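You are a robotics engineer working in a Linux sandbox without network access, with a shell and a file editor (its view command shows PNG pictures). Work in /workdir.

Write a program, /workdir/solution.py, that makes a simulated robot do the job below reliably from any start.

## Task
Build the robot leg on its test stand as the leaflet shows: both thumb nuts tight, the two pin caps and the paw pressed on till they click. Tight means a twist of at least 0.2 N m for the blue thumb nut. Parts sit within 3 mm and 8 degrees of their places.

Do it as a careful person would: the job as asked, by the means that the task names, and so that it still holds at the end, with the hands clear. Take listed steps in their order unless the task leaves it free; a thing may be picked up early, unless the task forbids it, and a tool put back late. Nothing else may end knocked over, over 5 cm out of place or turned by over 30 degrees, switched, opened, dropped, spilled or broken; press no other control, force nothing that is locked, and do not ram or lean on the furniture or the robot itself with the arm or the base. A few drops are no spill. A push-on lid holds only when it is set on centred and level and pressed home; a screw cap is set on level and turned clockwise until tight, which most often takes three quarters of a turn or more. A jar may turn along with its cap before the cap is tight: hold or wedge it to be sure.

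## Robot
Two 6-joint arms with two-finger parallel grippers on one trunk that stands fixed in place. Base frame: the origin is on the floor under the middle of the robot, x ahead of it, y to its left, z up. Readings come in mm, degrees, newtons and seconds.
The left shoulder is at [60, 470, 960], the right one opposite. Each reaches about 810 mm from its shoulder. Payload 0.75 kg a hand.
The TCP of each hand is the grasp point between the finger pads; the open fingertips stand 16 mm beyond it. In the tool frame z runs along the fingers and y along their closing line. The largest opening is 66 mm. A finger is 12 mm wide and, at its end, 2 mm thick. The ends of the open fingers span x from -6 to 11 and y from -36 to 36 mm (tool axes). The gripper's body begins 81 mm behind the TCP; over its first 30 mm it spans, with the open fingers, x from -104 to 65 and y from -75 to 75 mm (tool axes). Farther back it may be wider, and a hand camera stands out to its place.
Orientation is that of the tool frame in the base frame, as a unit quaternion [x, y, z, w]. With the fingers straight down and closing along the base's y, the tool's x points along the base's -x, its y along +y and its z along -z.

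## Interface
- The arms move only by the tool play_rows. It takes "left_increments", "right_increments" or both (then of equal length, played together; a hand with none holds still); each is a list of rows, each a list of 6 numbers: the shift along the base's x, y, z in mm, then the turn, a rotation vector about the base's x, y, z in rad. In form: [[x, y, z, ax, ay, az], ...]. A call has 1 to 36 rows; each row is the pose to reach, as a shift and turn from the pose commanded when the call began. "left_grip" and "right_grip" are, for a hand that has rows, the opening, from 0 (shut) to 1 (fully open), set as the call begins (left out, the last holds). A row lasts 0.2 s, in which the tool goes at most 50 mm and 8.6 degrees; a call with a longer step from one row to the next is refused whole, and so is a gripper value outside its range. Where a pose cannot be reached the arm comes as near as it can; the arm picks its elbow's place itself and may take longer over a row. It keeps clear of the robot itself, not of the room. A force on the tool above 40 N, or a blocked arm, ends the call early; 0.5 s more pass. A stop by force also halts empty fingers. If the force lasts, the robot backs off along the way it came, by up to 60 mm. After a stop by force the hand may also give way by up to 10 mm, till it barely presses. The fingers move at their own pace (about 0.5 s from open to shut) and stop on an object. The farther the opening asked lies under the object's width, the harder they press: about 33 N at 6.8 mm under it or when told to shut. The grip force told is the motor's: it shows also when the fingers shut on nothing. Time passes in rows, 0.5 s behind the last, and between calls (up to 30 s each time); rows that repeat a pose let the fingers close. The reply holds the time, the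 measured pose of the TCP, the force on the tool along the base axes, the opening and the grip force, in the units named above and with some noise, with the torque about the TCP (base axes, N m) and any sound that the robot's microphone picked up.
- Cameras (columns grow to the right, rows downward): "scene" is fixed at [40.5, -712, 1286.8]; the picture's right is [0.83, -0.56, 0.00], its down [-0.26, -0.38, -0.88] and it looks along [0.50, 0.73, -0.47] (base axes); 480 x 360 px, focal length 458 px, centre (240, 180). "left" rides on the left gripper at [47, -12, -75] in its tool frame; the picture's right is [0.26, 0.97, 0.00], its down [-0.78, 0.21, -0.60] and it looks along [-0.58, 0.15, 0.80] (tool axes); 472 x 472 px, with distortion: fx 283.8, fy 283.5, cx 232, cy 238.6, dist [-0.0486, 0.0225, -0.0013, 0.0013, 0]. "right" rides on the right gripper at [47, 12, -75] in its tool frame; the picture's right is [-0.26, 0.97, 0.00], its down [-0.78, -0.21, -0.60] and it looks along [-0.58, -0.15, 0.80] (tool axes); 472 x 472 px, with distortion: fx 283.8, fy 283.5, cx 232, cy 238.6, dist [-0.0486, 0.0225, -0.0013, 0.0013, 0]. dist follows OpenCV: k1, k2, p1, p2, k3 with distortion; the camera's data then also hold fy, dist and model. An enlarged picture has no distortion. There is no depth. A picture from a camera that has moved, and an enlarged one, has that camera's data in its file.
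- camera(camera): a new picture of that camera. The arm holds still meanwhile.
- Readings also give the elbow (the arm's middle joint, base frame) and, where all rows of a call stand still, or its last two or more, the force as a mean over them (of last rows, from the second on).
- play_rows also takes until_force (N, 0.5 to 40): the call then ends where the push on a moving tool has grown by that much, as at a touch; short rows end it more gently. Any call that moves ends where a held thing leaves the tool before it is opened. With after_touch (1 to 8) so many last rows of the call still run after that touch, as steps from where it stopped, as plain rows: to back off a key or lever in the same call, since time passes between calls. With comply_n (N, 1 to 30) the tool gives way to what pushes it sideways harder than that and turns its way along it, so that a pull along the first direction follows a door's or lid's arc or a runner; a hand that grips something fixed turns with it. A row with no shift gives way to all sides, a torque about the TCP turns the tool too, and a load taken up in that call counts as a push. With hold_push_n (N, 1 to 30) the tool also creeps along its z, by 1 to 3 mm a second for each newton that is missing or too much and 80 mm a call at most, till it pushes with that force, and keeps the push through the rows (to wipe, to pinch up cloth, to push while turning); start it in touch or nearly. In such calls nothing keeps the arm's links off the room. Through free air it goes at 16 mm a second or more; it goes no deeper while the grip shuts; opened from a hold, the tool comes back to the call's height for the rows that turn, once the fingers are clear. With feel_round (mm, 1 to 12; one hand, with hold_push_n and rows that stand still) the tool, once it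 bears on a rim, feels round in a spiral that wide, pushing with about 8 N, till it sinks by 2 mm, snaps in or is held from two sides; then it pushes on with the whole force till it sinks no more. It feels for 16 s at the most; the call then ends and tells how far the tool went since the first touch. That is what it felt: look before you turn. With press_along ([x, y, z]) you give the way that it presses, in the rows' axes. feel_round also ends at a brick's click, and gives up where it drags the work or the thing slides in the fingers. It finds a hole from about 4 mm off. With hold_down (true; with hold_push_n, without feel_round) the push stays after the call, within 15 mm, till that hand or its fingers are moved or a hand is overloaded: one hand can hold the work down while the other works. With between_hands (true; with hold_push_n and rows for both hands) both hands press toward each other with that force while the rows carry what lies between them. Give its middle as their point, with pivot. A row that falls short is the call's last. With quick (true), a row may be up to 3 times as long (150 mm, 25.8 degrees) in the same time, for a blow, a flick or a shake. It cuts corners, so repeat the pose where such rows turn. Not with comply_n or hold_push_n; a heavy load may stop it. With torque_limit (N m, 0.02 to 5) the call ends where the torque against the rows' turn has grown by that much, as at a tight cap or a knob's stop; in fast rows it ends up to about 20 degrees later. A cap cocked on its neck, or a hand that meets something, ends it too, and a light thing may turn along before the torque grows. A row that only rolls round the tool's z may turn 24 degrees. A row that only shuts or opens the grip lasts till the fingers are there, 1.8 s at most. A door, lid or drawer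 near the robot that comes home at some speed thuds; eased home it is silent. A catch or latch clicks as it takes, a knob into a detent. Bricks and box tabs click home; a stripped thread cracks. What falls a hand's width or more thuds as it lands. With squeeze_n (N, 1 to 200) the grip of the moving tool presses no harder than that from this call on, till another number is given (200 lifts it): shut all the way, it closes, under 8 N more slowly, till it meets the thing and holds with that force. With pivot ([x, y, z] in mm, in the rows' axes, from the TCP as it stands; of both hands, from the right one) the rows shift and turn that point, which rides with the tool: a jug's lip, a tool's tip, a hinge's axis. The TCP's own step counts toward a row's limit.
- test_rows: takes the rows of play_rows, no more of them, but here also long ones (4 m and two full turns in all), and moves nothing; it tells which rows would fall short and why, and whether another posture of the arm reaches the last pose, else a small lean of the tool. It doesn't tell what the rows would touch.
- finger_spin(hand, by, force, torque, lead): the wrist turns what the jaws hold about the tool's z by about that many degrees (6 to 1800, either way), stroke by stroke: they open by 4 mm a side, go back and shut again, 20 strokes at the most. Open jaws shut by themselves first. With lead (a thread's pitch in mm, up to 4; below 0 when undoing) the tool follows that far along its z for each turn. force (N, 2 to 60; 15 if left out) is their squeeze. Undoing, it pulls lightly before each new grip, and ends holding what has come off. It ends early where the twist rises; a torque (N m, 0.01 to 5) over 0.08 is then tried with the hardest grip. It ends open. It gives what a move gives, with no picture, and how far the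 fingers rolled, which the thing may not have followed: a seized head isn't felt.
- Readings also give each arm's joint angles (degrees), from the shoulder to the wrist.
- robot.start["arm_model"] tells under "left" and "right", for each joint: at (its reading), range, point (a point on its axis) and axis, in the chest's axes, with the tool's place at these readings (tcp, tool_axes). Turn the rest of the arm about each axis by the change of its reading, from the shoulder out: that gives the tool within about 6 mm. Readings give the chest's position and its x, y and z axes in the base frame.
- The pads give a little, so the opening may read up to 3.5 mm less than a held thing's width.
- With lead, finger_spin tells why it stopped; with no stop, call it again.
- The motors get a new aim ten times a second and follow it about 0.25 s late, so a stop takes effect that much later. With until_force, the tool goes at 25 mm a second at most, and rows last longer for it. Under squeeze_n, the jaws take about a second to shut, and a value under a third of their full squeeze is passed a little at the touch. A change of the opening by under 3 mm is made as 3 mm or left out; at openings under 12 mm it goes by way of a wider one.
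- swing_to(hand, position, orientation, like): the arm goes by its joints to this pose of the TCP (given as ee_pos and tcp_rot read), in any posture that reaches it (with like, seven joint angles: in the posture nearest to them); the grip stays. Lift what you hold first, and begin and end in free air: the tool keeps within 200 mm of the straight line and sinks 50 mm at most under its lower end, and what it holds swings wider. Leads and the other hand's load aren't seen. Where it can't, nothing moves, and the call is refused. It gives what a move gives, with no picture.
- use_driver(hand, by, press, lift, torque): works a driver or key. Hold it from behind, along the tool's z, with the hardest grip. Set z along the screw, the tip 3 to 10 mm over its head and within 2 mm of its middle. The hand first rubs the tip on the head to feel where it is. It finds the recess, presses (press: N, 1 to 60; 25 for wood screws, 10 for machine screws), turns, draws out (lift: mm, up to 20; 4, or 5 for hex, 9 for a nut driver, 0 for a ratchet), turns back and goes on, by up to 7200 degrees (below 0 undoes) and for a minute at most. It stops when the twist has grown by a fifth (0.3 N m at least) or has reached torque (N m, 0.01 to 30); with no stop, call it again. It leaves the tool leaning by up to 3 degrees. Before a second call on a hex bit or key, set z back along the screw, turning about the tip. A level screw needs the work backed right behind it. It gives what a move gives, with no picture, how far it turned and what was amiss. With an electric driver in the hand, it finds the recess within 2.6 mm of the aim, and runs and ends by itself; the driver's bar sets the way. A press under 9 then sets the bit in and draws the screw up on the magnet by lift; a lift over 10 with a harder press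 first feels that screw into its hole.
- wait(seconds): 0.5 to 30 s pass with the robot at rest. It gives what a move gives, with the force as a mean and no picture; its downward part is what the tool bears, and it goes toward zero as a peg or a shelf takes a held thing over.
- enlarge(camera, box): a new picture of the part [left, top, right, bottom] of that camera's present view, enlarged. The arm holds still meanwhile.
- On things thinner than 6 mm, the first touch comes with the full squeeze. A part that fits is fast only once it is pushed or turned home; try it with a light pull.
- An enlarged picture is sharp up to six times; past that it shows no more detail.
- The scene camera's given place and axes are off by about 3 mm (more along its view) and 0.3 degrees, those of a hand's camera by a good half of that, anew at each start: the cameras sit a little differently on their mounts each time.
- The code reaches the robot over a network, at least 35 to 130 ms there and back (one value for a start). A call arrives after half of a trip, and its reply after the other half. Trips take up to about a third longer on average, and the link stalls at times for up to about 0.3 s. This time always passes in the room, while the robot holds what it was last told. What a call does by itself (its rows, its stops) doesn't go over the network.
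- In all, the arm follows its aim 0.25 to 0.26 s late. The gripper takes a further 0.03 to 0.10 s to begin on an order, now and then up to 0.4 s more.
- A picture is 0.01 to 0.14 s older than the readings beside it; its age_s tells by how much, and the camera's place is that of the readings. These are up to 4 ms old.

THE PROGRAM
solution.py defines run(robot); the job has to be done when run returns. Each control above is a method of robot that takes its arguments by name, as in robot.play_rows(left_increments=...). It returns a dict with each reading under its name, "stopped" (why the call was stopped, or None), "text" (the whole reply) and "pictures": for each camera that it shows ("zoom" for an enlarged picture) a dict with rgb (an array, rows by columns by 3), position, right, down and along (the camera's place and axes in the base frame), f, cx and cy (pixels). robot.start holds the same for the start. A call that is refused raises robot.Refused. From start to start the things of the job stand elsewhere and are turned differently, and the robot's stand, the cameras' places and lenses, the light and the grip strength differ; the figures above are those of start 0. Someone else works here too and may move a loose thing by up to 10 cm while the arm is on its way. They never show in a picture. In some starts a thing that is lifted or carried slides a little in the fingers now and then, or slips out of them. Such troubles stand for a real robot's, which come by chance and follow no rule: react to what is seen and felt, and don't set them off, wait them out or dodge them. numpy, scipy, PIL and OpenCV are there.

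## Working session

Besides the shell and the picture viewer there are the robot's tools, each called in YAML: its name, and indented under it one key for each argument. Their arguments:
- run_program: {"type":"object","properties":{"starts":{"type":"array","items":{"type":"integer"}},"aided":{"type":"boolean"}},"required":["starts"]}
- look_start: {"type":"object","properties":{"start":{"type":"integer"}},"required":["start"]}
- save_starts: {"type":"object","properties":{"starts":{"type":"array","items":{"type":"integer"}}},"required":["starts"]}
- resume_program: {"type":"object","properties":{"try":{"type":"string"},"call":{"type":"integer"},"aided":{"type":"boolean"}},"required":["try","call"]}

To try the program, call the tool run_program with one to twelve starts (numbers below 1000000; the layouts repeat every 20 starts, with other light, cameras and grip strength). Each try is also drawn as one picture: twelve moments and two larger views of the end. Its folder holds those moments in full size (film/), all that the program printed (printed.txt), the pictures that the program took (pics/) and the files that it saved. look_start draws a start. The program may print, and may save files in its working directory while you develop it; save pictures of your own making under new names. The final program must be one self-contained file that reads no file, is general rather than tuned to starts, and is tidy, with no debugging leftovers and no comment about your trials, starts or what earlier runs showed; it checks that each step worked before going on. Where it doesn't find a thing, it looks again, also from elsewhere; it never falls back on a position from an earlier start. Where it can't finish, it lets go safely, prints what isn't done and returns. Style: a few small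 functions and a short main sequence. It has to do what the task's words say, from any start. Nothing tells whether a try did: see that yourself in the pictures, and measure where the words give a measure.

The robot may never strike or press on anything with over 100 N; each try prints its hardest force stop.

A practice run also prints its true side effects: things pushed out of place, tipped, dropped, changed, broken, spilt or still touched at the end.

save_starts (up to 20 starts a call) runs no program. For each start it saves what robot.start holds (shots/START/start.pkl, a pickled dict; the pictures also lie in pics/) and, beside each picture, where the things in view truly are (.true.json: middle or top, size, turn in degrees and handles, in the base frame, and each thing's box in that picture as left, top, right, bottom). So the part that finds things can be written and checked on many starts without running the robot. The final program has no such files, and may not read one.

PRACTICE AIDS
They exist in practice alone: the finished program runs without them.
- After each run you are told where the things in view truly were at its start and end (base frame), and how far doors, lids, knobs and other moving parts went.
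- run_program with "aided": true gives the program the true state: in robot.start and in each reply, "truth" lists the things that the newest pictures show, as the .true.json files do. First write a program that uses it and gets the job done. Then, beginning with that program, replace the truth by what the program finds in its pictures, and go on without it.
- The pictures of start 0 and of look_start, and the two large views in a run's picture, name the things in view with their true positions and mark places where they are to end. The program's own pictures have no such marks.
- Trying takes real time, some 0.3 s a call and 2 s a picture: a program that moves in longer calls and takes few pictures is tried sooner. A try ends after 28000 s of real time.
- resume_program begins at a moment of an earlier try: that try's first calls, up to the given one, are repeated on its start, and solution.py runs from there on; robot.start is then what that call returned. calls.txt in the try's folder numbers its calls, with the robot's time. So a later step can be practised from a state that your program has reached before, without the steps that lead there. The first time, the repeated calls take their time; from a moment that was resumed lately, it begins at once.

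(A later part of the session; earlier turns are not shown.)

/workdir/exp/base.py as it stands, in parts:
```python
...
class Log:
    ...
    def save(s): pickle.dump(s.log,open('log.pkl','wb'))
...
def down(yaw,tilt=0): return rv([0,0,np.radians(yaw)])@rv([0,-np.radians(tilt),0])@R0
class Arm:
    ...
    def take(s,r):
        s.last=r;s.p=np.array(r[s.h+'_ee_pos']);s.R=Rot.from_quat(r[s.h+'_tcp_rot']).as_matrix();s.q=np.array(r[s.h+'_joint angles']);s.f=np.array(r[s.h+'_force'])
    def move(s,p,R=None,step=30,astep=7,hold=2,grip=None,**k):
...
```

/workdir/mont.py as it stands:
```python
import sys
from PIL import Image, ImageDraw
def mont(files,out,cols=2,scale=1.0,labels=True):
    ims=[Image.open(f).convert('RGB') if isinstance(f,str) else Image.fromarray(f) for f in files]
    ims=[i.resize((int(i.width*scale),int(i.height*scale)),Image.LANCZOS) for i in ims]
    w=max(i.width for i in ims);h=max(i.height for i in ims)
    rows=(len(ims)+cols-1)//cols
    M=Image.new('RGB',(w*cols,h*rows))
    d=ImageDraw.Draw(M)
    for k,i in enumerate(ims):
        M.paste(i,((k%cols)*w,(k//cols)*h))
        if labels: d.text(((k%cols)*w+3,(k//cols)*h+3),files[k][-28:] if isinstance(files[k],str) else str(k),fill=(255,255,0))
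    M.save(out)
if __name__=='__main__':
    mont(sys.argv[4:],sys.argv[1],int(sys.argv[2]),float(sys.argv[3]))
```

```bash
cd /workdir; d=$(ls -d runs/* | tail -1); ls $d $d/pics | head -40; cat $d/printed.txt
```

```text
runs/003_start0:
calls.txt
film
film.png
log.pkl
pics
printed.txt
solution.py

runs/003_start0/pics:
000_left.json
000_left.png
000_right.json
000_right.png
000_scene.json
000_scene.png
003_left.json
003_left.png
006_left.json
006_left.png
008_left.json
008_left.png
011_left.json
011_left.png
013_left.json
013_left.png
016_left.json
016_left.png
018_left.json
018_left.png
021_left.json
021_left.png
/workdir/runs/003_start0 True 2
 right t 2.4 p [ 300.1 -298.  1002. ] err [0.1  2.   2.   0.46 0.34 0.23] f [3.2 2.1 0.2] q [ 35.2 -10.8   0.  113.1   0.6  77.7  34.9] None
time_s: 2.4
left_ee_pos: [342.7, 88.1, 1041.3]
left_tcp_rot: [0.002, 1.0, 0.008, -0.006]
left_force: [0.5, -0.6, 0.0]
left_mean force: [2.66, -3.57, 2.08]
left_torque: [-0.05, -0.04, 0.0]
left_opening: 66.1
left_grip_force: 0.1
left_joint angles: [53.5, 25.1, 0.0, 58.2, 0.1, 97.8, 53.2]
left_elbow: [168.1, 324.0, 1206.0]
right_ee_pos: [300.1, -298.0, 1002.0]
right_tcp_rot: [-0.002, 1.0, 0.004, -0.003]
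right_force: [3.2, 2.1, 0.2]
right_mean force: [3.38, 2.75, 1.09]
right_torque: [0.08, 0.0, 0.0]
right_opening: 66.1
right_grip_force: 0.0
right_joint angles: [35.2, -10.8, 0.0, 113.1, 0.6, 77.7, 34.9]
right_elbow: [61.9, -469.0, 1265.9]
right joints allow a turn about the tool's z of: [140.0, -210.0]
chest position: [0.0, 0.1, 959.9]
chest axes: [[1.0, 0.0, 0.0], [0.0, 1.0, 0.0], [0.0, 0.0, 1.0]] []
 left t 4.4 p [397.7 100.6 935.4] err [-2.3   0.6   5.4  -0.57 -0.34  0.11] f [ 0.  -0.9  1. ] q [47.5 30.4  0.  70.   0.2 79.1 47.6] None
 left t 6.8 p [377.  199.2 927.9] err [-3.   -0.8  -2.1  -0.22  1.42 -0.13] f [ 4.2 -4.7 -0.6] q [40.  15.8  0.  94.6  1.1 70.5 -0.5] None
 left t 9.3 p [399.2 399.  903.5] err [-0.8  -1.    3.5  -0.8   0.69 -0.46] f [ 5.7 -1.7 -0.7] q [ 11.3   5.5   0.  114.3   1.1  60.7  10.1] None
 left t 13.1 p [424.5 398.9 903.2] err [-5.5  -1.1   3.2  -0.49  2.43 -0.  ] f [-5.1  0.9 -0.2] q [ 10.5  10.7   0.  107.3   1.   64.3 -79.9] None
 left t 16.9 p [427.4 400.  900.8] err [-2.6   0.    0.8  -0.92  0.57 -0.34] f [ 6.3 -1.3 -0.8] q [ 10.3  10.3   0.  108.3   1.1  61.8   9.4] None
 left t 20.6 p [427.  402.6 900.9] err [-3.    2.6   0.9   1.05  0.08  0.16] f [ 2.9 -0.2 -0.6] q [ 11.   10.1   0.  108.6  -1.1  61.6 101.5] None
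 left t 24.4 p [425.4 398.3 901.2] err [-4.6  -1.7   1.2  -0.69  0.57  0.11] f [ 0.8 -1.4 -1.7] q [ 10.7  10.1   0.  108.7   0.9  61.8  10.3] None
 left t 27.6 p [426.2 106.1 901. ] err [-3.8   6.1   1.   -0.38  1.5   0.32] f [-4.4  5.2  0.2] q [44.3 23.9  0.  89.7  1.8 47.3 -1.2] None
wait left t 30.4 p [426.5 105.6 901.3] err [-3.5   5.6   1.3  -0.37  1.48  0.17] f [-3.2  3.3  0. ] q [44.3 24.   0.  89.6  1.8 47.3 -1.2] None
x+ left t 31.6 p [428.2 104.1 901.4] err [-2.8   4.1   1.4  -0.48  1.27  0.29] f [-5.1  5.2 -0.6] q [44.3 24.3  0.  89.1  1.8 47.3 -1.3] None
x+ left t 32.9 p [428.3 103.9 901.6] err [-3.7   3.9   1.6  -0.46  1.27  0.19] f [-4.7  4.4 -0.8] q [44.3 24.3  0.  89.1  1.8 47.3 -1.4] None
x+ left t 34.1 p [428.4 103.8 901.7] err [-4.6   3.8   1.7  -0.45  1.24  0.04] f [-4.7  4.3 -0.2] q [44.3 24.3  0.  89.   1.8 47.3 -1.5] None
x+ left t 35.3 p [428.7 103.3 900.3] err [-5.3   3.3   0.3  -0.37  1.33 -0.17] f [-5.6  3.7  0.2] q [44.3 24.5  0.  88.9  1.9 47.3 -1.7] None
x+ left t 36.5 p [429.1 102.8 899.9] err [-5.9   2.8  -0.1  -0.37  1.33 -0.17] f [-4.6  4.8 -0.8] q [44.3 24.7  0.  88.8  1.9 47.3 -1.8] None
x+ left t 37.8 p [430.1 102.1 899.5] err [-5.9   2.1  -0.5  -0.31  1.41 -0.33] f [-4.8  5.6  1. ] q [44.3 24.9  0.  88.4  2.  47.4 -2. ] None
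x+ left t 39.0 p [430.4 102.1 899.6] err [-6.6   2.1  -0.4  -0.51  1.24 -0.33] f [-4.6  3.8  1. ] q [44.2 24.9  0.  88.4  2.  47.4 -2. ] None
x+ left t 40.2 p [431.2 101.6 900.1] err [-6.8   1.6   0.1  -0.36  1.3  -0.32] f [-5.   4.2  0.2] q [44.2 25.1  0.  88.   2.  47.6 -2. ] None
x+ left t 41.4 p [432.1 102.1 900.1] err [-6.9   2.1   0.1  -0.37  1.33 -0.17] f [-5.9  5.1  0. ] q [44.1 25.1  0.  88.   2.1 47.7 -2.1] None
x+ left t 42.7 p [433.8 102.1 899.9] err [-6.2   2.1  -0.1  -0.46  1.35 -0.34] f [-4.6  4.8 -0.6] q [43.9 25.3  0.  87.7  2.1 47.7 -2.3] None
x+ left t 43.9 p [435.1 101.2 900.6] err [-5.9   1.2   0.6  -0.46  1.35 -0.34] f [-5.5  4.  -0.2] q [43.9 25.5  0.  87.2  2.1 47.9 -2.4] None
x+ left t 45.1 p [435.8 101.4 900.5] err [-6.2   1.4   0.5  -0.46  1.35 -0.34] f [-5.2  4.1 -0.9] q [43.8 25.6  0.  87.1  2.2 47.9 -2.5] None
x- left t 46.3 p [436.  101.3 900.6] err [-5.    1.3   0.6  -0.46  1.35 -0.34] f [-3.8  3.5  0.2] q [43.8 25.6  0.  87.1  2.2 47.9 -2.5] None
x- left t 47.6 p [436.2 101.3 900.6] err [-3.8   1.3   0.6  -0.51  1.24 -0.33] f [ 1.2 -0.7  0.5] q [43.8 25.6  0.  87.1  2.2 47.9 -2.5] None
x- left t 48.8 p [436.3 101.2 900.5] err [-2.7   1.2   0.5  -0.51  1.24 -0.33] f [ 1.5 -1.8  0.7] q [43.8 25.6  0.  87.1  2.2 47.8 -2.5] None
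x- left t 50.0 p [436.2 101.3 900.4] err [-1.8   1.3   0.4  -0.51  1.24 -0.33] f [ 1.3 -1.5  0.2] q [43.8 25.6  0.  87.1  2.2 47.8 -2.5] None
x- left t 51.3 p [436.  101.7 899.6] err [-1.    1.7  -0.4  -0.52  1.25 -0.23] f [ 1.8 -2.5  0.4] q [43.8 25.6  0.  87.3  2.2 47.7 -2.5] None
x- left t 52.5 p [434.6 103.1 897.3] err [-1.4   3.1  -2.7  -0.33  1.43 -0.18] f [ 4.3 -2.3  0.8] q [43.8 25.6  0.  87.7  2.1 47.6 -2.3] None
x- left t 53.7 p [434.1 103.5 896.3] err [-0.9   3.5  -3.7  -0.19  1.52 -0.02] f [ 3.4 -2.3 -0.5] q [43.8 25.6  0.  87.9  2.1 47.5 -2.2] None
x- left t 55.0 p [433.4 103.9 895.5] err [-0.6   3.9  -4.5  -0.16  1.63  0.07] f [ 4.  -3.3 -0.7] q [43.9 25.6  0.  88.1  2.  47.4 -2. ] None
x- left t 56.2 p [433.2 103.9 895.4] err [ 0.2   3.9  -4.6  -0.16  1.63  0.07] f [ 4.5 -3.2  0.1] q [43.9 25.6  0.  88.1  2.  47.4 -2. ] None
x- left t 57.4 p [432.5 104.3 894.4] err [ 0.5   4.3  -5.6  -0.06  1.59  0.09] f [ 5.5 -3.8  0. ] q [43.9 25.6  0.  88.3  2.  47.3 -1.9] None
x- left t 58.6 p [431.2 104.6 893.2] err [ 0.2   4.6  -6.8   0.03  1.82  0.12] f [ 5.2 -4.8 -1.2] q [44.  25.5  0.  88.6  1.9 47.2 -1.9] None
x- left t 59.9 p [429.9 104.2 892.8] err [-0.1   4.2  -7.2   0.1   1.67  0.15] f [ 5.4 -4.8 -1.4] q [44.2 25.5  0.  88.8  1.9 47.1 -1.7] None
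z+ left t 61.1 p [429.7 104.2 893.2] err [-0.3   4.2  -7.8   0.15  1.75 -0.01] f [ 6.1 -4.2 -1.6] q [44.2 25.4  0.  88.8  1.9 47.1 -1.7] None
z+ left t 62.3 p [429.4 104.4 893.3] err [-0.6   4.4  -8.7   0.15  1.75 -0.01] f [ 6.8 -4.3 -1.1] q [44.2 25.4  0.  88.9  1.9 47.1 -1.7] None
z+ left t 63.6 p [429.2 104.7 894.1] err [-0.8   4.7  -8.9   0.15  1.75 -0.01] f [ 4.8 -4.2 -1.2] q [44.2 25.2  0.  88.9  1.9 47.3 -1.7] None
z+ left t 64.8 p [428.8 105.  894.1] err [-1.2   5.   -9.9   0.2   1.87  0.03] f [ 3.4 -3.8 -3. ] q [44.2 25.2  0.  88.9  1.9 47.5 -1.7] None
z+ left t 66.0 p [428.6 105.2 895. ] err [ -1.4    5.2  -10.     0.2    1.87   0.03] f [ 3.5 -2.5 -1.8] q [44.2 25.1  0.  88.9  1.9 47.6 -1.7] None
z+ left t 67.3 p [428.2 105.5 895.1] err [ -1.8    5.5  -10.9    0.35   1.93   0.04] f [ 1.7 -1.7 -2.9] q [44.2 25.1  0.  88.9  1.8 47.7 -1.7] None
z+ left t 68.5 p [427.7 105.5 895.7] err [ -2.3    5.5  -11.3    0.39   2.03   0.03] f [ 2.2 -2.3 -3.3] q [44.2 25.   0.  88.9  1.8 47.9 -1.7] None
z+ left t 69.7 p [427.5 105.8 897. ] err [ -2.5    5.8  -11.     0.39   2.03   0.03] f [ 1.5 -2.1 -3.4] q [44.2 24.8  0.  88.8  1.8 48.1 -1.7] None
z+ left t 71.0 p [427.4 106.  897.3] err [ -2.6    6.   -11.7    0.43   2.14   0.02] f [ 1.5 -0.3 -3.2] q [44.2 24.8  0.  88.8  1.8 48.2 -1.6] None
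z+ left t 72.2 p [427.  106.2 897.5] err [ -3.     6.2  -12.5    0.58   2.2    0.03] f [ 0.3 -0.1 -3.2] q [44.3 24.8  0.  88.8  1.8 48.4 -1.6] None
z- left t 73.4 p [426.9 105.9 898. ] err [ -3.1    5.9  -11.     0.58   2.2    0.03] f [ 1.1 -0.5 -3.4] q [44.3 24.8  0.  88.7  1.8 48.4 -1.6] None
z- left t 74.6 p [427.  105.7 898.4] err [-3.    5.7  -9.6   0.43  2.14  0.02] f [-0.4 -0.4 -2.3] q [44.3 24.7  0.  88.7  1.8 48.4 -1.6] None
z- left t 75.9 p [427.5 104.9 899.1] err [-2.5   4.9  -7.9   0.19  1.85 -0.02] f [ 2.9 -2.1 -1. ] q [44.3 24.7  0.  88.7  1.8 48.2 -1.6] None
z- left t 77.1 p [427.7 104.6 899.4] err [-2.3   4.6  -6.6   0.19  1.85 -0.02] f [ 2.7 -2.9 -0.8] q [44.3 24.7  0.  88.7  1.8 48.1 -1.6] None
z- left t 78.3 p [428.4 104.3 899.5] err [-1.6   4.3  -5.5   0.    1.69 -0.02] f [ 1.5 -2.  -0.5] q [44.3 24.7  0.  88.7  1.8 47.9 -1.6] None
z- left t 79.5 p [428.6 104.  899.7] err [-1.4   4.   -4.3  -0.08  1.48 -0.01] f [ 2.4 -2.2 -0.9] q [44.3 24.7  0.  88.7  1.8 47.7 -1.6] None
z- left t 80.8 p [428.7 103.8 899.8] err [-1.3   3.8  -3.2  -0.08  1.48 -0.01] f [ 1.7 -2.  -0.6] q [44.3 24.7  0.  88.7  1.8 47.6 -1.6] None
z- left t 82.0 p [428.9 103.6 899.9] err [-1.1   3.6  -2.1  -0.13  1.37  0.  ] f [ 1.2 -2.   0.3] q [44.3 24.7  0.  88.7  1.8 47.5 -1.6] None
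z- left t 83.2 p [429.3 103.1 900.1] err [-0.7   3.1  -0.9  -0.33  1.19 -0.04] f [ 2.6 -1.3  0.7] q [44.3 24.6  0.  88.8  1.8 47.2 -1.6] None
z- left t 84.5 p [429.4 102.9 900. ] err [-0.6   2.9   0.   -0.47  1.13 -0.05] f [ 0.6 -1.8  1.3] q [44.3 24.6  0.  88.8  1.8 47.1 -1.6] None
[('start', 0), ('play_rows', 0.59), ('play_rows', 0.48), ('camera', 0.43), ('play_rows', 0.55), ('camera', 0.51), ('play_rows', 0.57), ('camera', 0.4), ('play_rows', 0.83), ('camera', 0.53), ('play_rows', 0.77), ('camera', 0.4), ('play_rows', 0.88), ('camera', 0.47), ('play_rows', 0.87), ('camera', 0.37), ('play_rows', 0.74), ('camera', 0.46), ('wait', 0.55), ('play_rows', 0.29), ('play_rows', 0.28), ('play_rows', 0.34), ('play_rows', 0.28), ('play_rows', 0.27), ('play_rows', 0.29), ('play_rows', 0.26), ('play_rows', 0.37), ('play_rows', 0.33), ('play_rows', 0.33), ('play_rows', 0.34), ('play_rows', 0.36), ('play_rows', 0.41), ('play_rows', 0.34), ('play_rows', 0.35), ('play_rows', 0.28), ('play_rows', 0.27), ('play_rows', 0.36), ('play_rows', 0.3), ('play_rows', 0.29), ('play_rows', 0.28), ('play_rows', 0.28), ('play_rows', 0.38), ('play_rows', 0.29), ('play_rows', 0.29), ('play_rows', 0.27), ('play_rows', 0.27), ('play_rows', 0.35), ('play_rows', 0.28), ('play_rows', 0.27), ('play_rows', 0.28), ('play_rows', 0.27), ('play_rows', 0.38), ('play_rows', 0.27), ('play_rows', 0.27), ('play_rows', 0.28), ('play_rows', 0.27), ('play_rows', 0.36), ('play_rows', 0.27), ('play_rows', 0.26), ('play_rows', 0.26), ('play_rows', 0.27), ('play_rows', 0.35), ('play_rows', 0.27)]
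```

```bash
cd /workdir; python3 mont.py v/a.png 4 1.0 $(ls runs/003_start0/pics/*left.png | tail -8)
```

```text
(no output)
```

View /workdir/v/a.png

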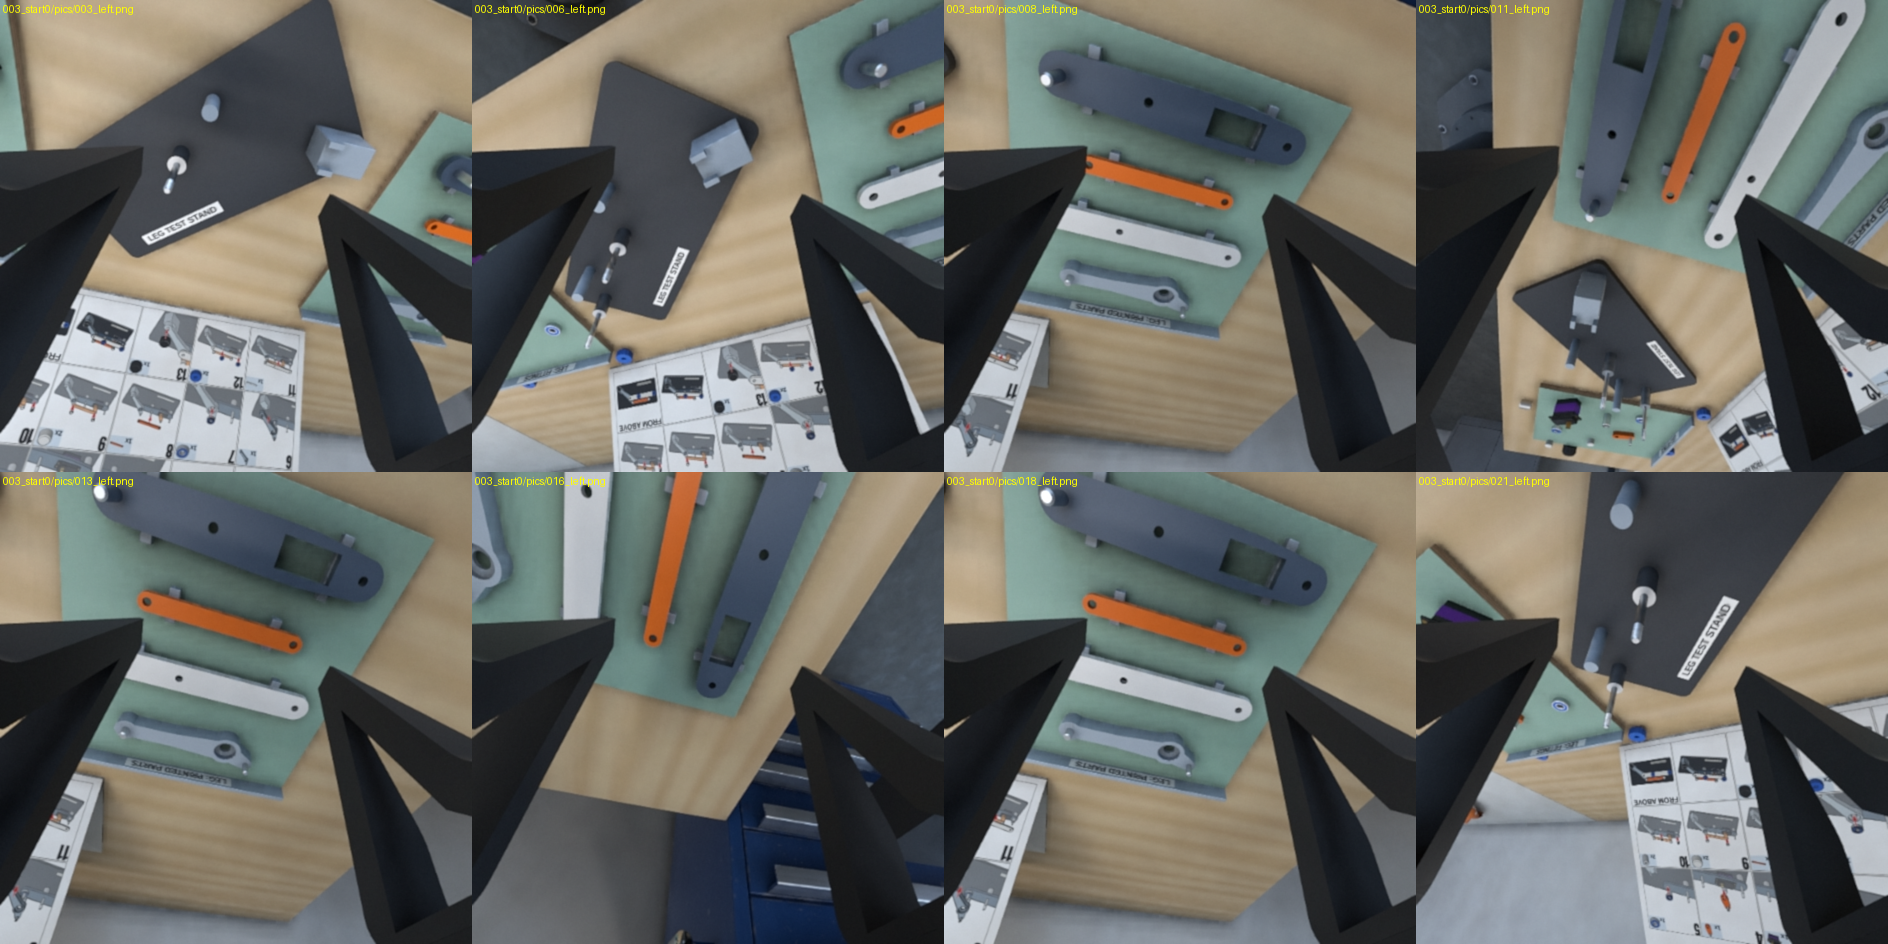

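```bash
cd /workdir; cat >> exp/base.py <<'EOF'
SIDE={'left':-1,'right':1}
def Ry(a): c,s=np.cos(a),np.sin(a); return np.array([[c,0,s],[0,1,0],[-s,0,c]])
def Rz(a): c,s=np.cos(a),np.sin(a); return np.array([[c,-s,0],[s,c,0],[0,0,1]])
def fk(h,q):
    q=np.radians(q);A=Rz(q[0]);B=A@Ry(q[1]+q[2]);R=B@Rz(q[3])@Ry(q[4])@Rz(q[5])
    return np.array([60,-470*SIDE[h],960])+A@Ry(q[1])@[59.55,0,300]+B[:,2]*300+R[:,2]*199.8,R
def ik(h,p,R):
    w=p-R[:,2]*199.8-[60,-470*SIDE[h],960];a=np.arctan2(w[1],w[0]);r=np.hypot(w[0],w[1]);D=np.linalg.norm(w);U=np.hypot(59.55,300)
    e=np.arccos(np.clip((D*D-U*U-9e4)/(2*U*300),-1,1));u=np.arctan2(r,w[2])-np.arctan2(300*np.sin(e),U+300*np.cos(e))
    M=(Rz(a)@Ry(u+e)).T@R;o=np.arctan2(59.55,300)
    return np.degrees([a,u-o,e+o,np.arctan2(M[1,2],M[0,2]),np.arccos(M[2,2]),np.arctan2(M[2,1],-M[2,0])])
def qread(h,r): return np.delete(r[h+'_joint angles'],2)*[SIDE[h],1,1,SIDE[h],1,SIDE[h]]
def playq(A,qs,**k):
    rows=[]
    for q in qs:
        p,R=fk(A.h,q);rows.append(list(np.r_[p-A.cp,Rot.from_matrix(R@A.cR.T).as_rotvec()]))
    r=A.r.play_rows(**{A.h+'_increments':rows},**k);A.take(r);A.cp,A.cR=p,R
    A.r.log[-1][2]['qc']=np.array(qs)
    return r
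EOF
cat > exp/e2.py <<'EOF'
def run(robot):
    robot=Log(robot)
    try:
        L=Arm(robot,'left');R=Arm(robot,'right')
        R.move([300,-300,1000],down(0))
        for A,P in [(L,[430,150,900]),(R,[430,-250,850])]:
            A.move(P,down(0));q0=ik(A.h,A.cp,A.cR);print(q0,qread(A.h,A.last),fk(A.h,qread(A.h,A.last))[0],A.p)
            amp=np.array([1,1,1,2,2,2])*1.5
            for t in np.r_[np.linspace(0,1,11),np.linspace(1,-1,21),np.linspace(-1,0,11)]:
                playq(A,[q0+amp*t])
            for k in range(3): A.take(robot.wait(seconds=3))
            rng=np.random.default_rng(0)
            for k in range(10):
                q=q0+rng.uniform(-2,2,6)*[1,.5,.5,1,1,1]
                playq(A,[q])
                n=[4,8,12,16,24][k%5]
                playq(A,[q+amp*.7*(1-i/n)*(-1)**(i//(1+k//5)) for i in range(n)]+[q])
    finally: robot.save()
EOF
cat exp/base.py exp/e2.py > solution.py
```

```text
(no output)
```

run_program:
  starts: [0]

```text
start 0: the program crashed; ended at 55 s after 52 calls; force stops 0; side effects: none; picture: runs/004_start0/film.png
truly, at the start (base frame, mm): leg test stand middle [461.0, 93.0, 782.0], turned 134.0 degrees; dark thigh frame middle [396.0, 402.0, 776.0], turned -91.0 degrees; purple knee servo middle [420.0, -99.0, 773.0], turned 33.0 degrees; orange crank middle [543.0, -198.0, 761.0], turned -101.0 degrees; small knee bearing middle [411.0, -228.0, 754.0], turned -95.0 degrees; small knee bearing middle [556.0, -109.0, 754.0], turned 81.0 degrees; pale shin middle [586.0, 397.0, 765.0], turned -51.0 degrees; orange link rod middle [454.0, 401.0, 762.0], turned -91.0 degrees; aluminium spacer middle [495.0, -124.0, 761.0], turned 29.0 degrees; aluminium spacer middle [344.0, -158.0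, 747.0], turned 90.0 degrees; white thigh cover middle [510.0, 401.0, 762.0], turned -91.0 degrees; white pin cap middle [487.0, -261.0, 756.0], turned -2.0 degrees; white pin cap middle [403.0, -312.0, 756.0], turned 71.0 degrees; blue thumb nut middle [658.0, -57.0, 747.0], turned -80.0 degrees; blue thumb nut middle [662.0, -259.0, 747.0], turned 18.0 degrees; black rubber paw middle [450.0, -329.0, 756.0], turned -151.0 degrees
truly, at the end (base frame, mm): leg test stand middle [461.0, 93.0, 782.0], turned 134.0 degrees; dark thigh frame middle [396.0, 402.0, 776.0], turned -91.0 degrees; purple knee servo middle [420.0, -99.0, 773.0], turned 33.0 degrees; orange crank middle [543.0, -198.0, 761.0], turned -101.0 degrees; small knee bearing middle [411.0, -228.0, 754.0], turned -95.0 degrees; small knee bearing middle [556.0, -109.0, 754.0], turned 81.0 degrees; pale shin middle [586.0, 397.0, 765.0], turned -51.0 degrees; orange link rod middle [454.0, 401.0, 762.0], turned -91.0 degrees; aluminium spacer middle [495.0, -124.0, 761.0], turned 29.0 degrees; aluminium spacer middle [344.0, -158.0, 747.0], turned 90.0 degrees; white thigh cover middle [510.0, 401.0, 762.0], turned -91.0 degrees; white pin cap middle [487.0, -261.0, 756.0], turned -2.0 degrees; white pin cap middle [403.0, -312.0, 756.0], turned 71.0 degrees; blue thumb nut middle [658.0, -57.0, 747.0], turned -80.0 degrees; blue thumb nut middle [662.0, -259.0, 747.0], turned 18.0 degrees; black rubber paw middle [450.0, -329.0, 756.0], turned -151.0 degrees
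[-40.86  30.29  77.     0.    72.7  -40.86] [-41.1  29.3  77.7  -0.3  72.5 -41.2] [426.62 148.86 904.98] [426.5 148.6 905.5]
Traceback (most recent call last):
  File "solution.py", line 71, in run
    playq(A,[q+amp*.7*(1-i/n)*(-1)**(i//(1+k//5)) for i in range(n)]+[q])
    ~~~~~^^^^^^^^^^^^^^^^^^^^^^^^^^^^^^^^^^^^^^^^^^^^^^^^^^^^^^^^^^^^^^^^
  File "solution.py", line 52, in playq
    r=A.r.play_rows(**{A.h+'_increments':rows},**k);A.take(r);A.cp,A.cR=p,R
  File "solution.py", line 14, in g
    t=time.time(); r=f(**k); d=s.strip(r); d['real']=time.time()-t; s.log.append((n,k,d)); return r
                     ~^^^^^
Refused: row 2 steps farther than a row can; nothing moved
```

```bash
cd /workdir; python3 -c "import matplotlib" ; d=$(ls -d runs/* | tail -1); cat > an.py <<'EOF'
import sys; exec(open('exp/base.py').read())
log=pickle.load(open(sys.argv[1]+'/log.pkl','rb'))
i=0
for n,k,r in log:
    if 'qc' in r:
        h='left' if 'left_increments' in k else 'right'; i+=1
        if h=='left' and (i%2 or i>43): print(h,r['time_s'],len(r['qc']),r['qc'][-1],qread(h,r)-r['qc'][-1],(np.array(r[h+'_ee_pos'])-fk(h,r['qc'][-1])[0]).round(1),r[h+'_force'])
    if n=='wait': print('wait',qread('left',r))
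EOF
python3 an.py $d
```

```text
left 5.4 1 [-40.86  30.29  77.     0.    72.7  -40.86] [-0.24 -0.99  0.7  -0.3  -0.2  -0.34] [-3.5 -1.3  5.3] [0.4, -1.3, 2.3]
left 7.1 1 [-40.56  30.59  77.3    0.6   73.3  -40.26] [-0.34 -0.99  0.9  -0.5  -0.5  -0.04] [-4.4 -2.1  3.8] [-2.9, 2.4, 1.5]
left 8.9 1 [-40.26  30.89  77.6    1.2   73.9  -39.66] [-0.14 -0.89  0.7  -0.6  -0.4   0.06] [-2.7 -1.8  4.4] [-2.7, 1.5, 1.9]
left 10.6 1 [-39.96  31.19  77.9    1.8   74.5  -39.06] [-0.34 -0.89  0.8  -0.4  -0.4  -0.04] [-4.2 -2.   4. ] [-1.5, 1.3, 1.2]
left 12.4 1 [-39.66  31.49  78.2    2.4   75.1  -38.46] [-0.34 -0.99  0.7  -0.5  -0.3  -0.14] [-3.9 -3.   5.5] [-1.5, 0.3, 1.6]
left 14.2 1 [-39.36  31.79  78.5    3.    75.7  -37.86] [-0.14 -1.19  1.1  -0.7  -0.8   0.16] [-3.2 -1.3  4.2] [-0.9, 0.4, 1.0]
left 15.9 1 [-39.51  31.64  78.35   2.7   75.4  -38.16] [ 0.11 -0.84  1.15 -0.4  -0.    0.36] [-4.1  2.6  2. ] [-5.2, 4.4, 0.3]
left 17.6 1 [-39.81  31.34  78.05   2.1   74.8  -38.76] [ 0.41 -0.54  1.45 -0.4  -0.5   0.36] [-2.8  4.  -1.9] [0.9, -1.0, -0.6]
left 19.2 1 [-40.11  31.04  77.75   1.5   74.2  -39.36] [ 0.51 -0.24  1.35 -0.4  -0.    0.76] [-3.2  6.6 -3.9] [-1.7, 2.8, -1.2]
left 20.9 1 [-40.41  30.74  77.45   0.9   73.6  -39.96] [ 0.51 -0.04  1.25 -0.1  -0.4   0.36] [-1.6  6.2 -6.1] [3.2, -1.9, -1.9]
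left 22.5 1 [-40.71  30.44  77.15   0.3   73.   -40.56] [ 0.51  0.26  1.55 -0.4  -0.2   0.56] [-3.7  7.1 -9.6] [0.8, -0.1, -2.8]
left 24.3 1 [-41.01  30.14  76.85  -0.3   72.4  -41.16] [ 0.41  0.46  1.55 -0.1  -0.5   0.56] [ -2.8   7.1 -10.9] [1.9, -0.8, -2.1]
left 25.9 1 [-41.31  29.84  76.55  -0.9   71.8  -41.76] [ 0.51  0.36  1.55 -0.2  -0.4   0.56] [ -2.5   7.6 -11.1] [2.6, -0.5, -3.6]
left 27.6 1 [-41.61  29.54  76.25  -1.5   71.2  -42.36] [ 0.41  0.36  1.45 -0.1  -0.3   0.56] [ -3.    6.7 -10.8] [-0.2, 0.1, -3.2]
left 29.3 1 [-41.91  29.24  75.95  -2.1   70.6  -42.96] [ 0.41  0.36  1.45 -0.1  -0.4   0.56] [ -2.3   6.4 -11. ] [0.3, 0.7, -3.4]
left 30.9 1 [-42.21  28.94  75.65  -2.7   70.   -43.56] [ 0.51  0.46  1.45 -0.3  -0.2   0.36] [ -2.6   6.8 -11.5] [2.3, -1.4, -3.2]
left 32.6 1 [-42.36  28.79  75.5   -3.    69.7  -43.86] [ 0.36  0.41  1.4  -0.1  -0.3   0.36] [ -2.3   6.6 -10.9] [3.0, -2.1, -2.3]
left 34.2 1 [-42.06  29.09  75.8   -2.4   70.3  -43.26] [ 0.06  0.01  1.1  -0.4  -0.8   0.06] [-2.4  1.2 -5.9] [4.8, -3.9, -1.1]
left 35.9 1 [-41.76  29.39  76.1   -1.8   70.9  -42.66] [-0.24 -0.29  0.9  -0.3  -0.6  -0.04] [-3.3 -0.6 -1.7] [2.8, -3.9, 0.4]
left 37.6 1 [-41.46  29.69  76.4   -1.2   71.5  -42.06] [-0.34 -0.59  1.1  -0.3  -0.8  -0.14] [-3.7 -1.3 -0.2] [3.4, -2.9, 0.2]
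left 39.3 1 [-41.16  29.99  76.7   -0.6   72.1  -41.46] [-0.34 -0.89  1.   -0.4  -0.6  -0.14] [-4.5 -1.9  2.9] [-0.5, -0.8, 0.2]
left 41.0 1 [-40.86  30.29  77.     0.    72.7  -40.86] [-0.14 -1.09  0.7  -0.6  -0.4   0.26] [-3.  -1.8  5.9] [-1.0, 0.5, 1.8]
wait [-41.   29.3  77.8  -0.6  72.4 -40.6]
wait [-41.   29.3  77.8  -0.5  72.4 -40.5]
wait [-40.9  29.3  77.9  -0.5  72.4 -40.5]
left 52.7 1 [-40.31  29.83  76.08  -1.93  73.96 -39.2 ] [-0.19 -0.53  1.82 -0.17 -0.66 -0.2 ] [-6.4  1.9 -4.5] [-3.2, 2.4, -1.6]
left 54.4 5 [-40.31  29.83  76.08  -1.93  73.96 -39.2 ] [ 0.21 -0.53  1.12 -0.57 -0.16  0.2 ] [-3.7  2.5 -1.3] [0.5, -1.2, -0.3]
left 55.2 1 [-40.43  30.75  77.09   1.74  73.97 -42.84] [ 0.33 -1.05  0.41 -0.54 -0.17  0.64] [0.2 0.6 7.1] [0.4, -0.3, 1.3]Traceback (most recent call last):
  File "<string>", line 1, in <module>
    import matplotlib
ModuleNotFoundError: No module named 'matplotlib'
```

```bash
cd /workdir; cat > exp/e2.py <<'EOF'
def run(robot):
    robot=Log(robot)
    try:
        L=Arm(robot,'left');R=Arm(robot,'right')
        R.move([300,-300,1000],down(0))
        for A,P in [(L,[430,150,900])]:
            A.move(P,down(0));q0=ik(A.h,A.cp,A.cR)
            amp=np.array([.8,1.2,-.8,.6,-.6,.8])
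            rng=np.random.default_rng(0)
            for k in range(30):
                q=q0+rng.uniform(-2,2,6)*[1,.5,.5,1,1,1]
                playq(A,[q])
                n=[8,16,32][k//5%3]
                playq(A,[q+amp*(1-.7*i/n)*(-1)**(i//(1+k//15)) for i in range(n)]+[q])
                robot.log[-1][2]['tag']=1
            for k in range(12):
                playq(A,[q]);robot.log[-1][2]['tag']=2
    finally: robot.save()
EOF
cat exp/base.py exp/e2.py > solution.py; cat > an.py <<'EOF'
import sys; exec(open('exp/base.py').read())
log=pickle.load(open(sys.argv[1]+'/log.pkl','rb'))
for n,k,r in log:
    if 'tag' in r:
        h='left' if 'left_increments' in k else 'right'
        print(len(r['qc']),qread(h,r)-r['qc'][-1],(np.array(r[h+'_ee_pos'])-fk(h,r['qc'][-1])[0]).round(1),r[h+'_force'])
EOF
```

```text
(no output)
```

run_program:
  starts: [0]

```text
start 0: the program ran to its end; ended at 177 s after 74 calls; force stops 0; side effects: none; picture: runs/005_start0/film.png
truly, at the start (base frame, mm): leg test stand middle [461.0, 93.0, 782.0], turned 134.0 degrees; dark thigh frame middle [396.0, 402.0, 776.0], turned -91.0 degrees; purple knee servo middle [420.0, -99.0, 773.0], turned 33.0 degrees; orange crank middle [543.0, -198.0, 761.0], turned -101.0 degrees; small knee bearing middle [411.0, -228.0, 754.0], turned -95.0 degrees; small knee bearing middle [556.0, -109.0, 754.0], turned 81.0 degrees; pale shin middle [586.0, 397.0, 765.0], turned -51.0 degrees; orange link rod middle [454.0, 401.0, 762.0], turned -91.0 degrees; aluminium spacer middle [495.0, -124.0, 761.0], turned 29.0 degrees; aluminium spacer middle [344.0, -158.0, 747.0], turned 90.0 degrees; white thigh cover middle [510.0, 401.0, 762.0], turned -91.0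 degrees; white pin cap middle [487.0, -261.0, 756.0], turned -2.0 degrees; white pin cap middle [403.0, -312.0, 756.0], turned 71.0 degrees; blue thumb nut middle [658.0, -57.0, 747.0], turned -80.0 degrees; blue thumb nut middle [662.0, -259.0, 747.0], turned 18.0 degrees; black rubber paw middle [450.0, -329.0, 756.0], turned -151.0 degrees
truly, at the end (base frame, mm): leg test stand middle [461.0, 93.0, 782.0], turned 134.0 degrees; dark thigh frame middle [396.0, 402.0, 776.0], turned -91.0 degrees; purple knee servo middle [420.0, -99.0, 773.0], turned 33.0 degrees; orange crank middle [543.0, -198.0, 761.0], turned -101.0 degrees; small knee bearing middle [411.0, -228.0, 754.0], turned -95.0 degrees; small knee bearing middle [556.0, -109.0, 754.0], turned 81.0 degrees; pale shin middle [586.0, 397.0, 765.0], turned -51.0 degrees; orange link rod middle [454.0, 401.0, 762.0], turned -91.0 degrees; aluminium spacer middle [495.0, -124.0, 761.0], turned 29.0 degrees; aluminium spacer middle [344.0, -158.0, 747.0], turned 90.0 degrees; white thigh cover middle [510.0, 401.0, 762.0], turned -91.0 degrees; white pin cap middle [487.0, -261.0, 756.0], turned -2.0 degrees; white pin cap middle [403.0, -312.0, 756.0], turned 71.0 degrees; blue thumb nut middle [658.0, -57.0, 747.0], turned -80.0 degrees; blue thumb nut middle [662.0, -259.0, 747.0], turned 18.0 degrees; black rubber paw middle [450.0, -329.0, 756.0], turned -151.0 degrees
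```

```bash
cd /workdir; d=$(ls -d runs/* | tail -1); python3 an.py $d
```

```text
9 [ 0.11 -0.53  1.12 -0.57 -0.06  0.  ] [-4.3  2.9 -1.3] [-3.6, 2.4, -0.6]
9 [ 0.13 -0.05  1.01 -0.24 -0.27 -0.06] [-2.7  3.  -3.8] [1.7, -2.1, -1.4]
9 [ 0.23 -0.06  1.14 -0.3  -0.46  0.19] [-2.2  3.3 -4.5] [-0.2, 0.4, -0.8]
9 [ 0.26 -0.34  1.04 -0.3  -0.19  0.07] [-2.   3.6 -1.8] [0.1, -0.5, -0.6]
9 [ 0.19 -0.36  1.   -0.32 -0.35  0.15] [-2.5  2.3 -2.1] [-0.2, 0.2, -1.6]
17 [ 0.2  -0.37  1.13 -0.39 -0.3   0.21] [-3.2  3.3 -2.6] [0.0, 1.8, -1.3]
17 [ 0.11 -0.47  1.23 -0.43 -0.29  0.27] [-3.8  2.8 -2.2] [0.3, -0.5, -0.1]
17 [ 0.18 -0.17  1.21 -0.36 -0.41  0.16] [-2.8  3.2 -4.2] [2.3, -2.8, -1.4]
17 [ 0.32 -0.56  1.42 -0.36 -0.71  0.12] [-1.9  3.7 -1.7] [-1.6, 0.8, 0.1]
17 [ 0.21 -0.09  1.4  -0.39 -0.83  0.25] [-2.2  3.4 -6. ] [1.0, -1.2, -0.5]
33 [ 0.24 -0.29  0.92 -0.42 -0.3   0.27] [-2.   2.7 -2.4] [0.6, -0.7, -0.3]
33 [ 0.26 -0.48  1.17 -0.32 -0.32  0.15] [-2.1  3.7 -2.2] [-1.6, 0.7, -0.8]
33 [ 0.29 -0.4   1.1  -0.4  -0.38  0.27] [-2.4  3.5 -2.4] [1.1, -0.3, 0.5]
33 [ 0.16 -0.31  1.18 -0.49 -0.62  0.21] [-2.9  2.  -3. ] [3.4, -2.8, -0.3]
33 [ 0.2  -0.46  0.98 -0.43 -0.06  0.14] [-2.8  3.1 -1.1] [-0.3, 0.0, -0.7]
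9 [ 0.25 -0.33  1.07 -0.55 -0.13  0.23] [-3.3  3.2 -2.4] [-1.5, 1.1, -0.8]
9 [ 0.16 -0.54  1.52 -0.39 -0.62  0.43] [-3.7  3.7 -2.7] [-2.8, 2.5, -0.8]
9 [ 0.35 -0.34  1.37 -0.66 -0.67  0.43] [-2.6  3.4 -3.8] [5.1, -3.2, -0.9]
9 [ 0.29 -0.36  1.27 -0.61 -0.48  0.19] [-3.   3.2 -3.3] [1.8, -2.1, -1.1]
9 [ 0.12 -0.62  1.44 -0.36 -0.57  0.19] [-3.8  3.1 -1.9] [-3.4, 1.7, -0.9]
17 [ 0.18 -0.55  1.47 -0.75 -0.54  0.29] [-4.1  2.5 -2.5] [-1.0, 0.8, -1.4]
17 [ 0.2  -0.45  1.25 -0.45 -0.55  0.04] [-2.8  2.7 -2.2] [-0.7, 0.1, -0.6]
17 [ 0.22 -0.41  1.22 -0.45 -0.48  0.05] [-3.3  2.9 -2.9] [1.8, -1.5, -0.6]
17 [ 0.02 -0.43  1.09 -0.38 -0.3   0.27] [-4.   1.9 -2.2] [-0.6, 1.2, -1.5]
17 [ 0.23 -0.21  0.91 -0.39 -0.16  0.44] [-2.1  3.  -2.1] [1.3, -0.7, -0.3]
33 [ 0.32 -0.32  1.14 -0.61 -0.4   0.44] [-2.3  3.2 -3.3] [-0.5, -0.3, -0.8]
33 [ 0.18 -0.55  1.17 -0.54 -0.53  0.24] [-2.8  2.4 -1.7] [-1.0, 0.7, -0.6]
33 [ 0.2  -0.35  1.25 -0.64 -0.48  0.3 ] [-3.8  2.6 -2.8] [-1.2, -0.4, -0.2]
33 [ 0.23 -0.42  1.21 -0.58 -0.37  0.22] [-3.2  3.1 -2.2] [-0.8, 1.3, -0.3]
33 [ 0.23 -0.42  1.06 -0.43 -0.51  0.36] [-2.2  2.5 -2.1] [1.5, -0.8, 0.1]
1 [ 0.23 -0.42  1.06 -0.43 -0.51  0.36] [-2.2  2.5 -2.1] [0.7, -0.7, -0.4]
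1 [ 0.23 -0.42  1.06 -0.43 -0.51  0.36] [-2.2  2.5 -2. ] [1.9, -0.5, -1.0]
1 [ 0.23 -0.42  1.06 -0.43 -0.41  0.36] [-2.3  2.4 -2. ] [1.2, -1.4, -1.4]
1 [ 0.23 -0.42  1.06 -0.43 -0.41  0.36] [-2.3  2.4 -1.9] [1.1, -0.2, -0.3]
1 [ 0.23 -0.42  1.06 -0.43 -0.41  0.36] [-2.3  2.4 -1.9] [0.6, -0.8, -0.3]
1 [ 0.23 -0.42  1.06 -0.43 -0.41  0.36] [-2.3  2.4 -1.9] [1.8, -1.4, -1.7]
1 [ 0.23 -0.42  1.06 -0.43 -0.41  0.36] [-2.3  2.4 -1.8] [1.6, -0.5, -0.7]
1 [ 0.23 -0.42  1.06 -0.43 -0.41  0.36] [-2.3  2.4 -1.8] [0.8, -0.9, -1.4]
1 [ 0.23 -0.42  1.06 -0.43 -0.41  0.36] [-2.3  2.4 -1.7] [1.1, -0.6, 0.1]
1 [ 0.23 -0.42  1.06 -0.43 -0.41  0.36] [-2.3  2.3 -1.7] [1.3, -0.3, -0.8]
1 [ 0.23 -0.42  1.06 -0.43 -0.41  0.36] [-2.3  2.3 -1.6] [1.6, -0.1, -0.5]
1 [ 0.23 -0.42  1.06 -0.43 -0.41  0.36] [-2.3  2.3 -1.6] [0.8, -0.5, -0.5]
```

```bash
cd /workdir; cat >> exp/base.py <<'EOF'
def mount(robot,h):
    s=robot.start;c=s['pictures'][h];R=Rot.from_quat(s[h+'_tcp_rot']).as_matrix()
    return R.T@(np.array(c['position'])-s[h+'_ee_pos']),R.T@np.array([c['right'],c['down'],c['along']]).T
def zoom(A,P,size):
    t,M=mount(A.r,A.h);c=(A.R@M).T@(np.array(P)-A.p-A.R@t);u=c[:2]/c[2]*283+[232,238];w=np.clip(size/c[2]*283/2,39.5,235)
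    u=np.clip(u,w,472-w)
    return A.r.enlarge(camera=A.h,box=[float(x) for x in (u[0]-w,u[1]-w,u[0]+w,u[1]+w)])
def szoom(robot,P,size):
    s=robot.start['pictures']['scene'];c=np.array([s['right'],s['down'],s['along']])@(np.array(P)-s['position']);u=c[:2]/c[2]*s['f']+[240,180];w=np.clip(size/c[2]*s['f']/2,40,240)
    w=np.array([w,w*.75]);u=np.clip(u,w,[480,360]-w)
    return robot.enlarge(camera='scene',box=[float(x) for x in np.r_[u-w,u+w]])
EOF
python3 - <<'EOF'
exec(open('/workdir/exp/base.py').read())
import types
for s in range(0,20,3):
    st=pickle.load(open(f'/workdir/shots/{s}/start.pkl','rb'));r=types.SimpleNamespace(start=st)
    for h in ['left','right']:
        t,M=mount(r,h);c=st['pictures'][h]
        print(s,h,t,M.T.round(3).tolist(),[c[k] for k in ['f','fy','cx','cy','dist']],c['rgb'].shape)
EOF
cat > exp/e3.py <<'EOF'
def run(robot):
    robot=Log(robot)
    try:
        L=Arm(robot,'left');R=Arm(robot,'right');T=robot.start['truth']
        R.move([250,-400,1000],down(0));L.move([330,420,1000],down(0))
        for t in T:
            if t['size'][0]<60: szoom(robot,t['centre'],60)
            else:
                a=np.radians(t['yaw']);d=np.array([np.cos(a),np.sin(a),0])
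                for k in (-1,0,1): szoom(robot,np.array(t['centre'])+d*k*t['size'][0]/3,120)
        def view(A,P,yaw,tilt,up,back=15):
            Rt=down(yaw,tilt);A.move(np.array(P)-Rt[:,2]*up-Rt[:,0]*back,Rt,hold=3)
        for t in T:
            n=t['name'].split()[-1];c=np.array(t['centre'])
            if t['size'][0]>60:
                a=np.radians(t['yaw'] if n!='shin' else -91);d=np.array([np.cos(a),np.sin(a),0])
                for k in (-1,1):
                    P=c+d*k*t['size'][0]/3.2
                    for yaw in (-20,70):
                        view(L,P,yaw,10 if yaw<0 else 0,85 if n=='stand' else 55,10);robot.camera(camera='left');zoom(L,P,75)
        L.move([330,420,1000],down(0))
        for t in T:
            n=t['name'].split()[-1];c=np.array(t['centre'])
            if t['size'][0]<60 and np.hypot(c[0]-60,c[1]+470)<590:
                for yaw in (-20,100):
                    view(R,c,yaw,0,60 if n!='servo' else 70,10);robot.camera(camera='right');zoom(R,c,t['size'][0]*1.2+25)
    finally: robot.save()
EOF
cat exp/base.py exp/e3.py > solution.py
```

```text
0 left [ 46.4  -12.83 -75.  ] [[0.258, 0.966, 0.0], [-0.776, 0.207, -0.596], [-0.576, 0.154, 0.803]] [283.8, 283.5, 232.0, 238.6, array([-0.05,  0.02, -0.  ,  0.  ,  0.  ])] (472, 472, 3)
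0 right [ 47.21  12.82 -75.87] [[-0.254, 0.967, -0.001], [-0.776, -0.205, -0.596], [-0.577, -0.151, 0.803]] [283.8, 283.5, 232.0, 238.6, array([-0.05,  0.02, -0.  ,  0.  ,  0.  ])] (472, 472, 3)
3 left [ 47.63 -12.08 -75.44] [[0.255, 0.967, 0.0], [-0.775, 0.204, -0.598], [-0.579, 0.152, 0.801]] [283.8, 283.5, 232.0, 238.6, array([-0.05,  0.02, -0.  ,  0.  ,  0.  ])] (472, 472, 3)
3 right [ 46.78  12.26 -75.99] [[-0.258, 0.966, -0.001], [-0.775, -0.208, -0.597], [-0.577, -0.153, 0.802]] [283.8, 283.5, 232.0, 238.6, array([-0.05,  0.02, -0.  ,  0.  ,  0.  ])] (472, 472, 3)
6 left [ 46.3  -12.32 -75.33] [[0.256, 0.967, 0.002], [-0.776, 0.207, -0.596], [-0.577, 0.151, 0.803]] [283.8, 283.5, 232.0, 238.6, array([-0.05,  0.02, -0.  ,  0.  ,  0.  ])] (472, 472, 3)
6 right [ 47.27  12.37 -75.71] [[-0.257, 0.966, 0.0], [-0.775, -0.206, -0.598], [-0.578, -0.154, 0.802]] [283.8, 283.5, 232.0, 238.6, array([-0.05,  0.02, -0.  ,  0.  ,  0.  ])] (472, 472, 3)
9 left [ 46.77 -13.12 -75.14] [[0.257, 0.967, 0.001], [-0.776, 0.207, -0.596], [-0.576, 0.152, 0.803]] [283.8, 283.5, 232.0, 238.6, array([-0.05,  0.02, -0.  ,  0.  ,  0.  ])] (472, 472, 3)
9 right [ 47.21  12.67 -75.9 ] [[-0.257, 0.967, -0.0], [-0.776, -0.206, -0.596], [-0.576, -0.153, 0.803]] [283.8, 283.5, 232.0, 238.6, array([-0.05,  0.02, -0.  ,  0.  ,  0.  ])] (472, 472, 3)
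12 left [ 46.87 -12.87 -75.4 ] [[0.256, 0.967, -0.0], [-0.776, 0.205, -0.596], [-0.576, 0.153, 0.803]] [283.8, 283.5, 232.0, 238.6, array([-0.05,  0.02, -0.  ,  0.  ,  0.  ])] (472, 472, 3)
12 right [ 47.36  12.72 -75.64] [[-0.257, 0.966, -0.0], [-0.775, -0.207, -0.597], [-0.577, -0.154, 0.802]] [283.8, 283.5, 232.0, 238.6, array([-0.05,  0.02, -0.  ,  0.  ,  0.  ])] (472, 472, 3)
15 left [ 46.45 -12.77 -75.46] [[0.258, 0.966, -0.001], [-0.777, 0.207, -0.595], [-0.574, 0.154, 0.804]] [283.8, 283.5, 232.0, 238.6, array([-0.05,  0.02, -0.  ,  0.  ,  0.  ])] (472, 472, 3)
15 right [ 47.48  12.82 -75.71] [[-0.255, 0.967, 0.0], [-0.777, -0.205, -0.595], [-0.575, -0.152, 0.804]] [283.8, 283.5, 232.0, 238.6, array([-0.05,  0.02, -0.  ,  0.  ,  0.  ])] (472, 472, 3)
18 left [ 47.6  -12.88 -75.31] [[0.254, 0.967, 0.002], [-0.775, 0.205, -0.597], [-0.578, 0.151, 0.802]] [283.8, 283.5, 232.0, 238.6, array([-0.05,  0.02, -0.  ,  0.  ,  0.  ])] (472, 472, 3)
18 right [ 47.11  13.17 -75.67] [[-0.257, 0.966, -0.0], [-0.774, -0.206, -0.598], [-0.578, -0.154, 0.801]] [283.8, 283.5, 232.0, 238.6, array([-0.05,  0.02, -0.  ,  0.  ,  0.  ])] (472, 472, 3)
```

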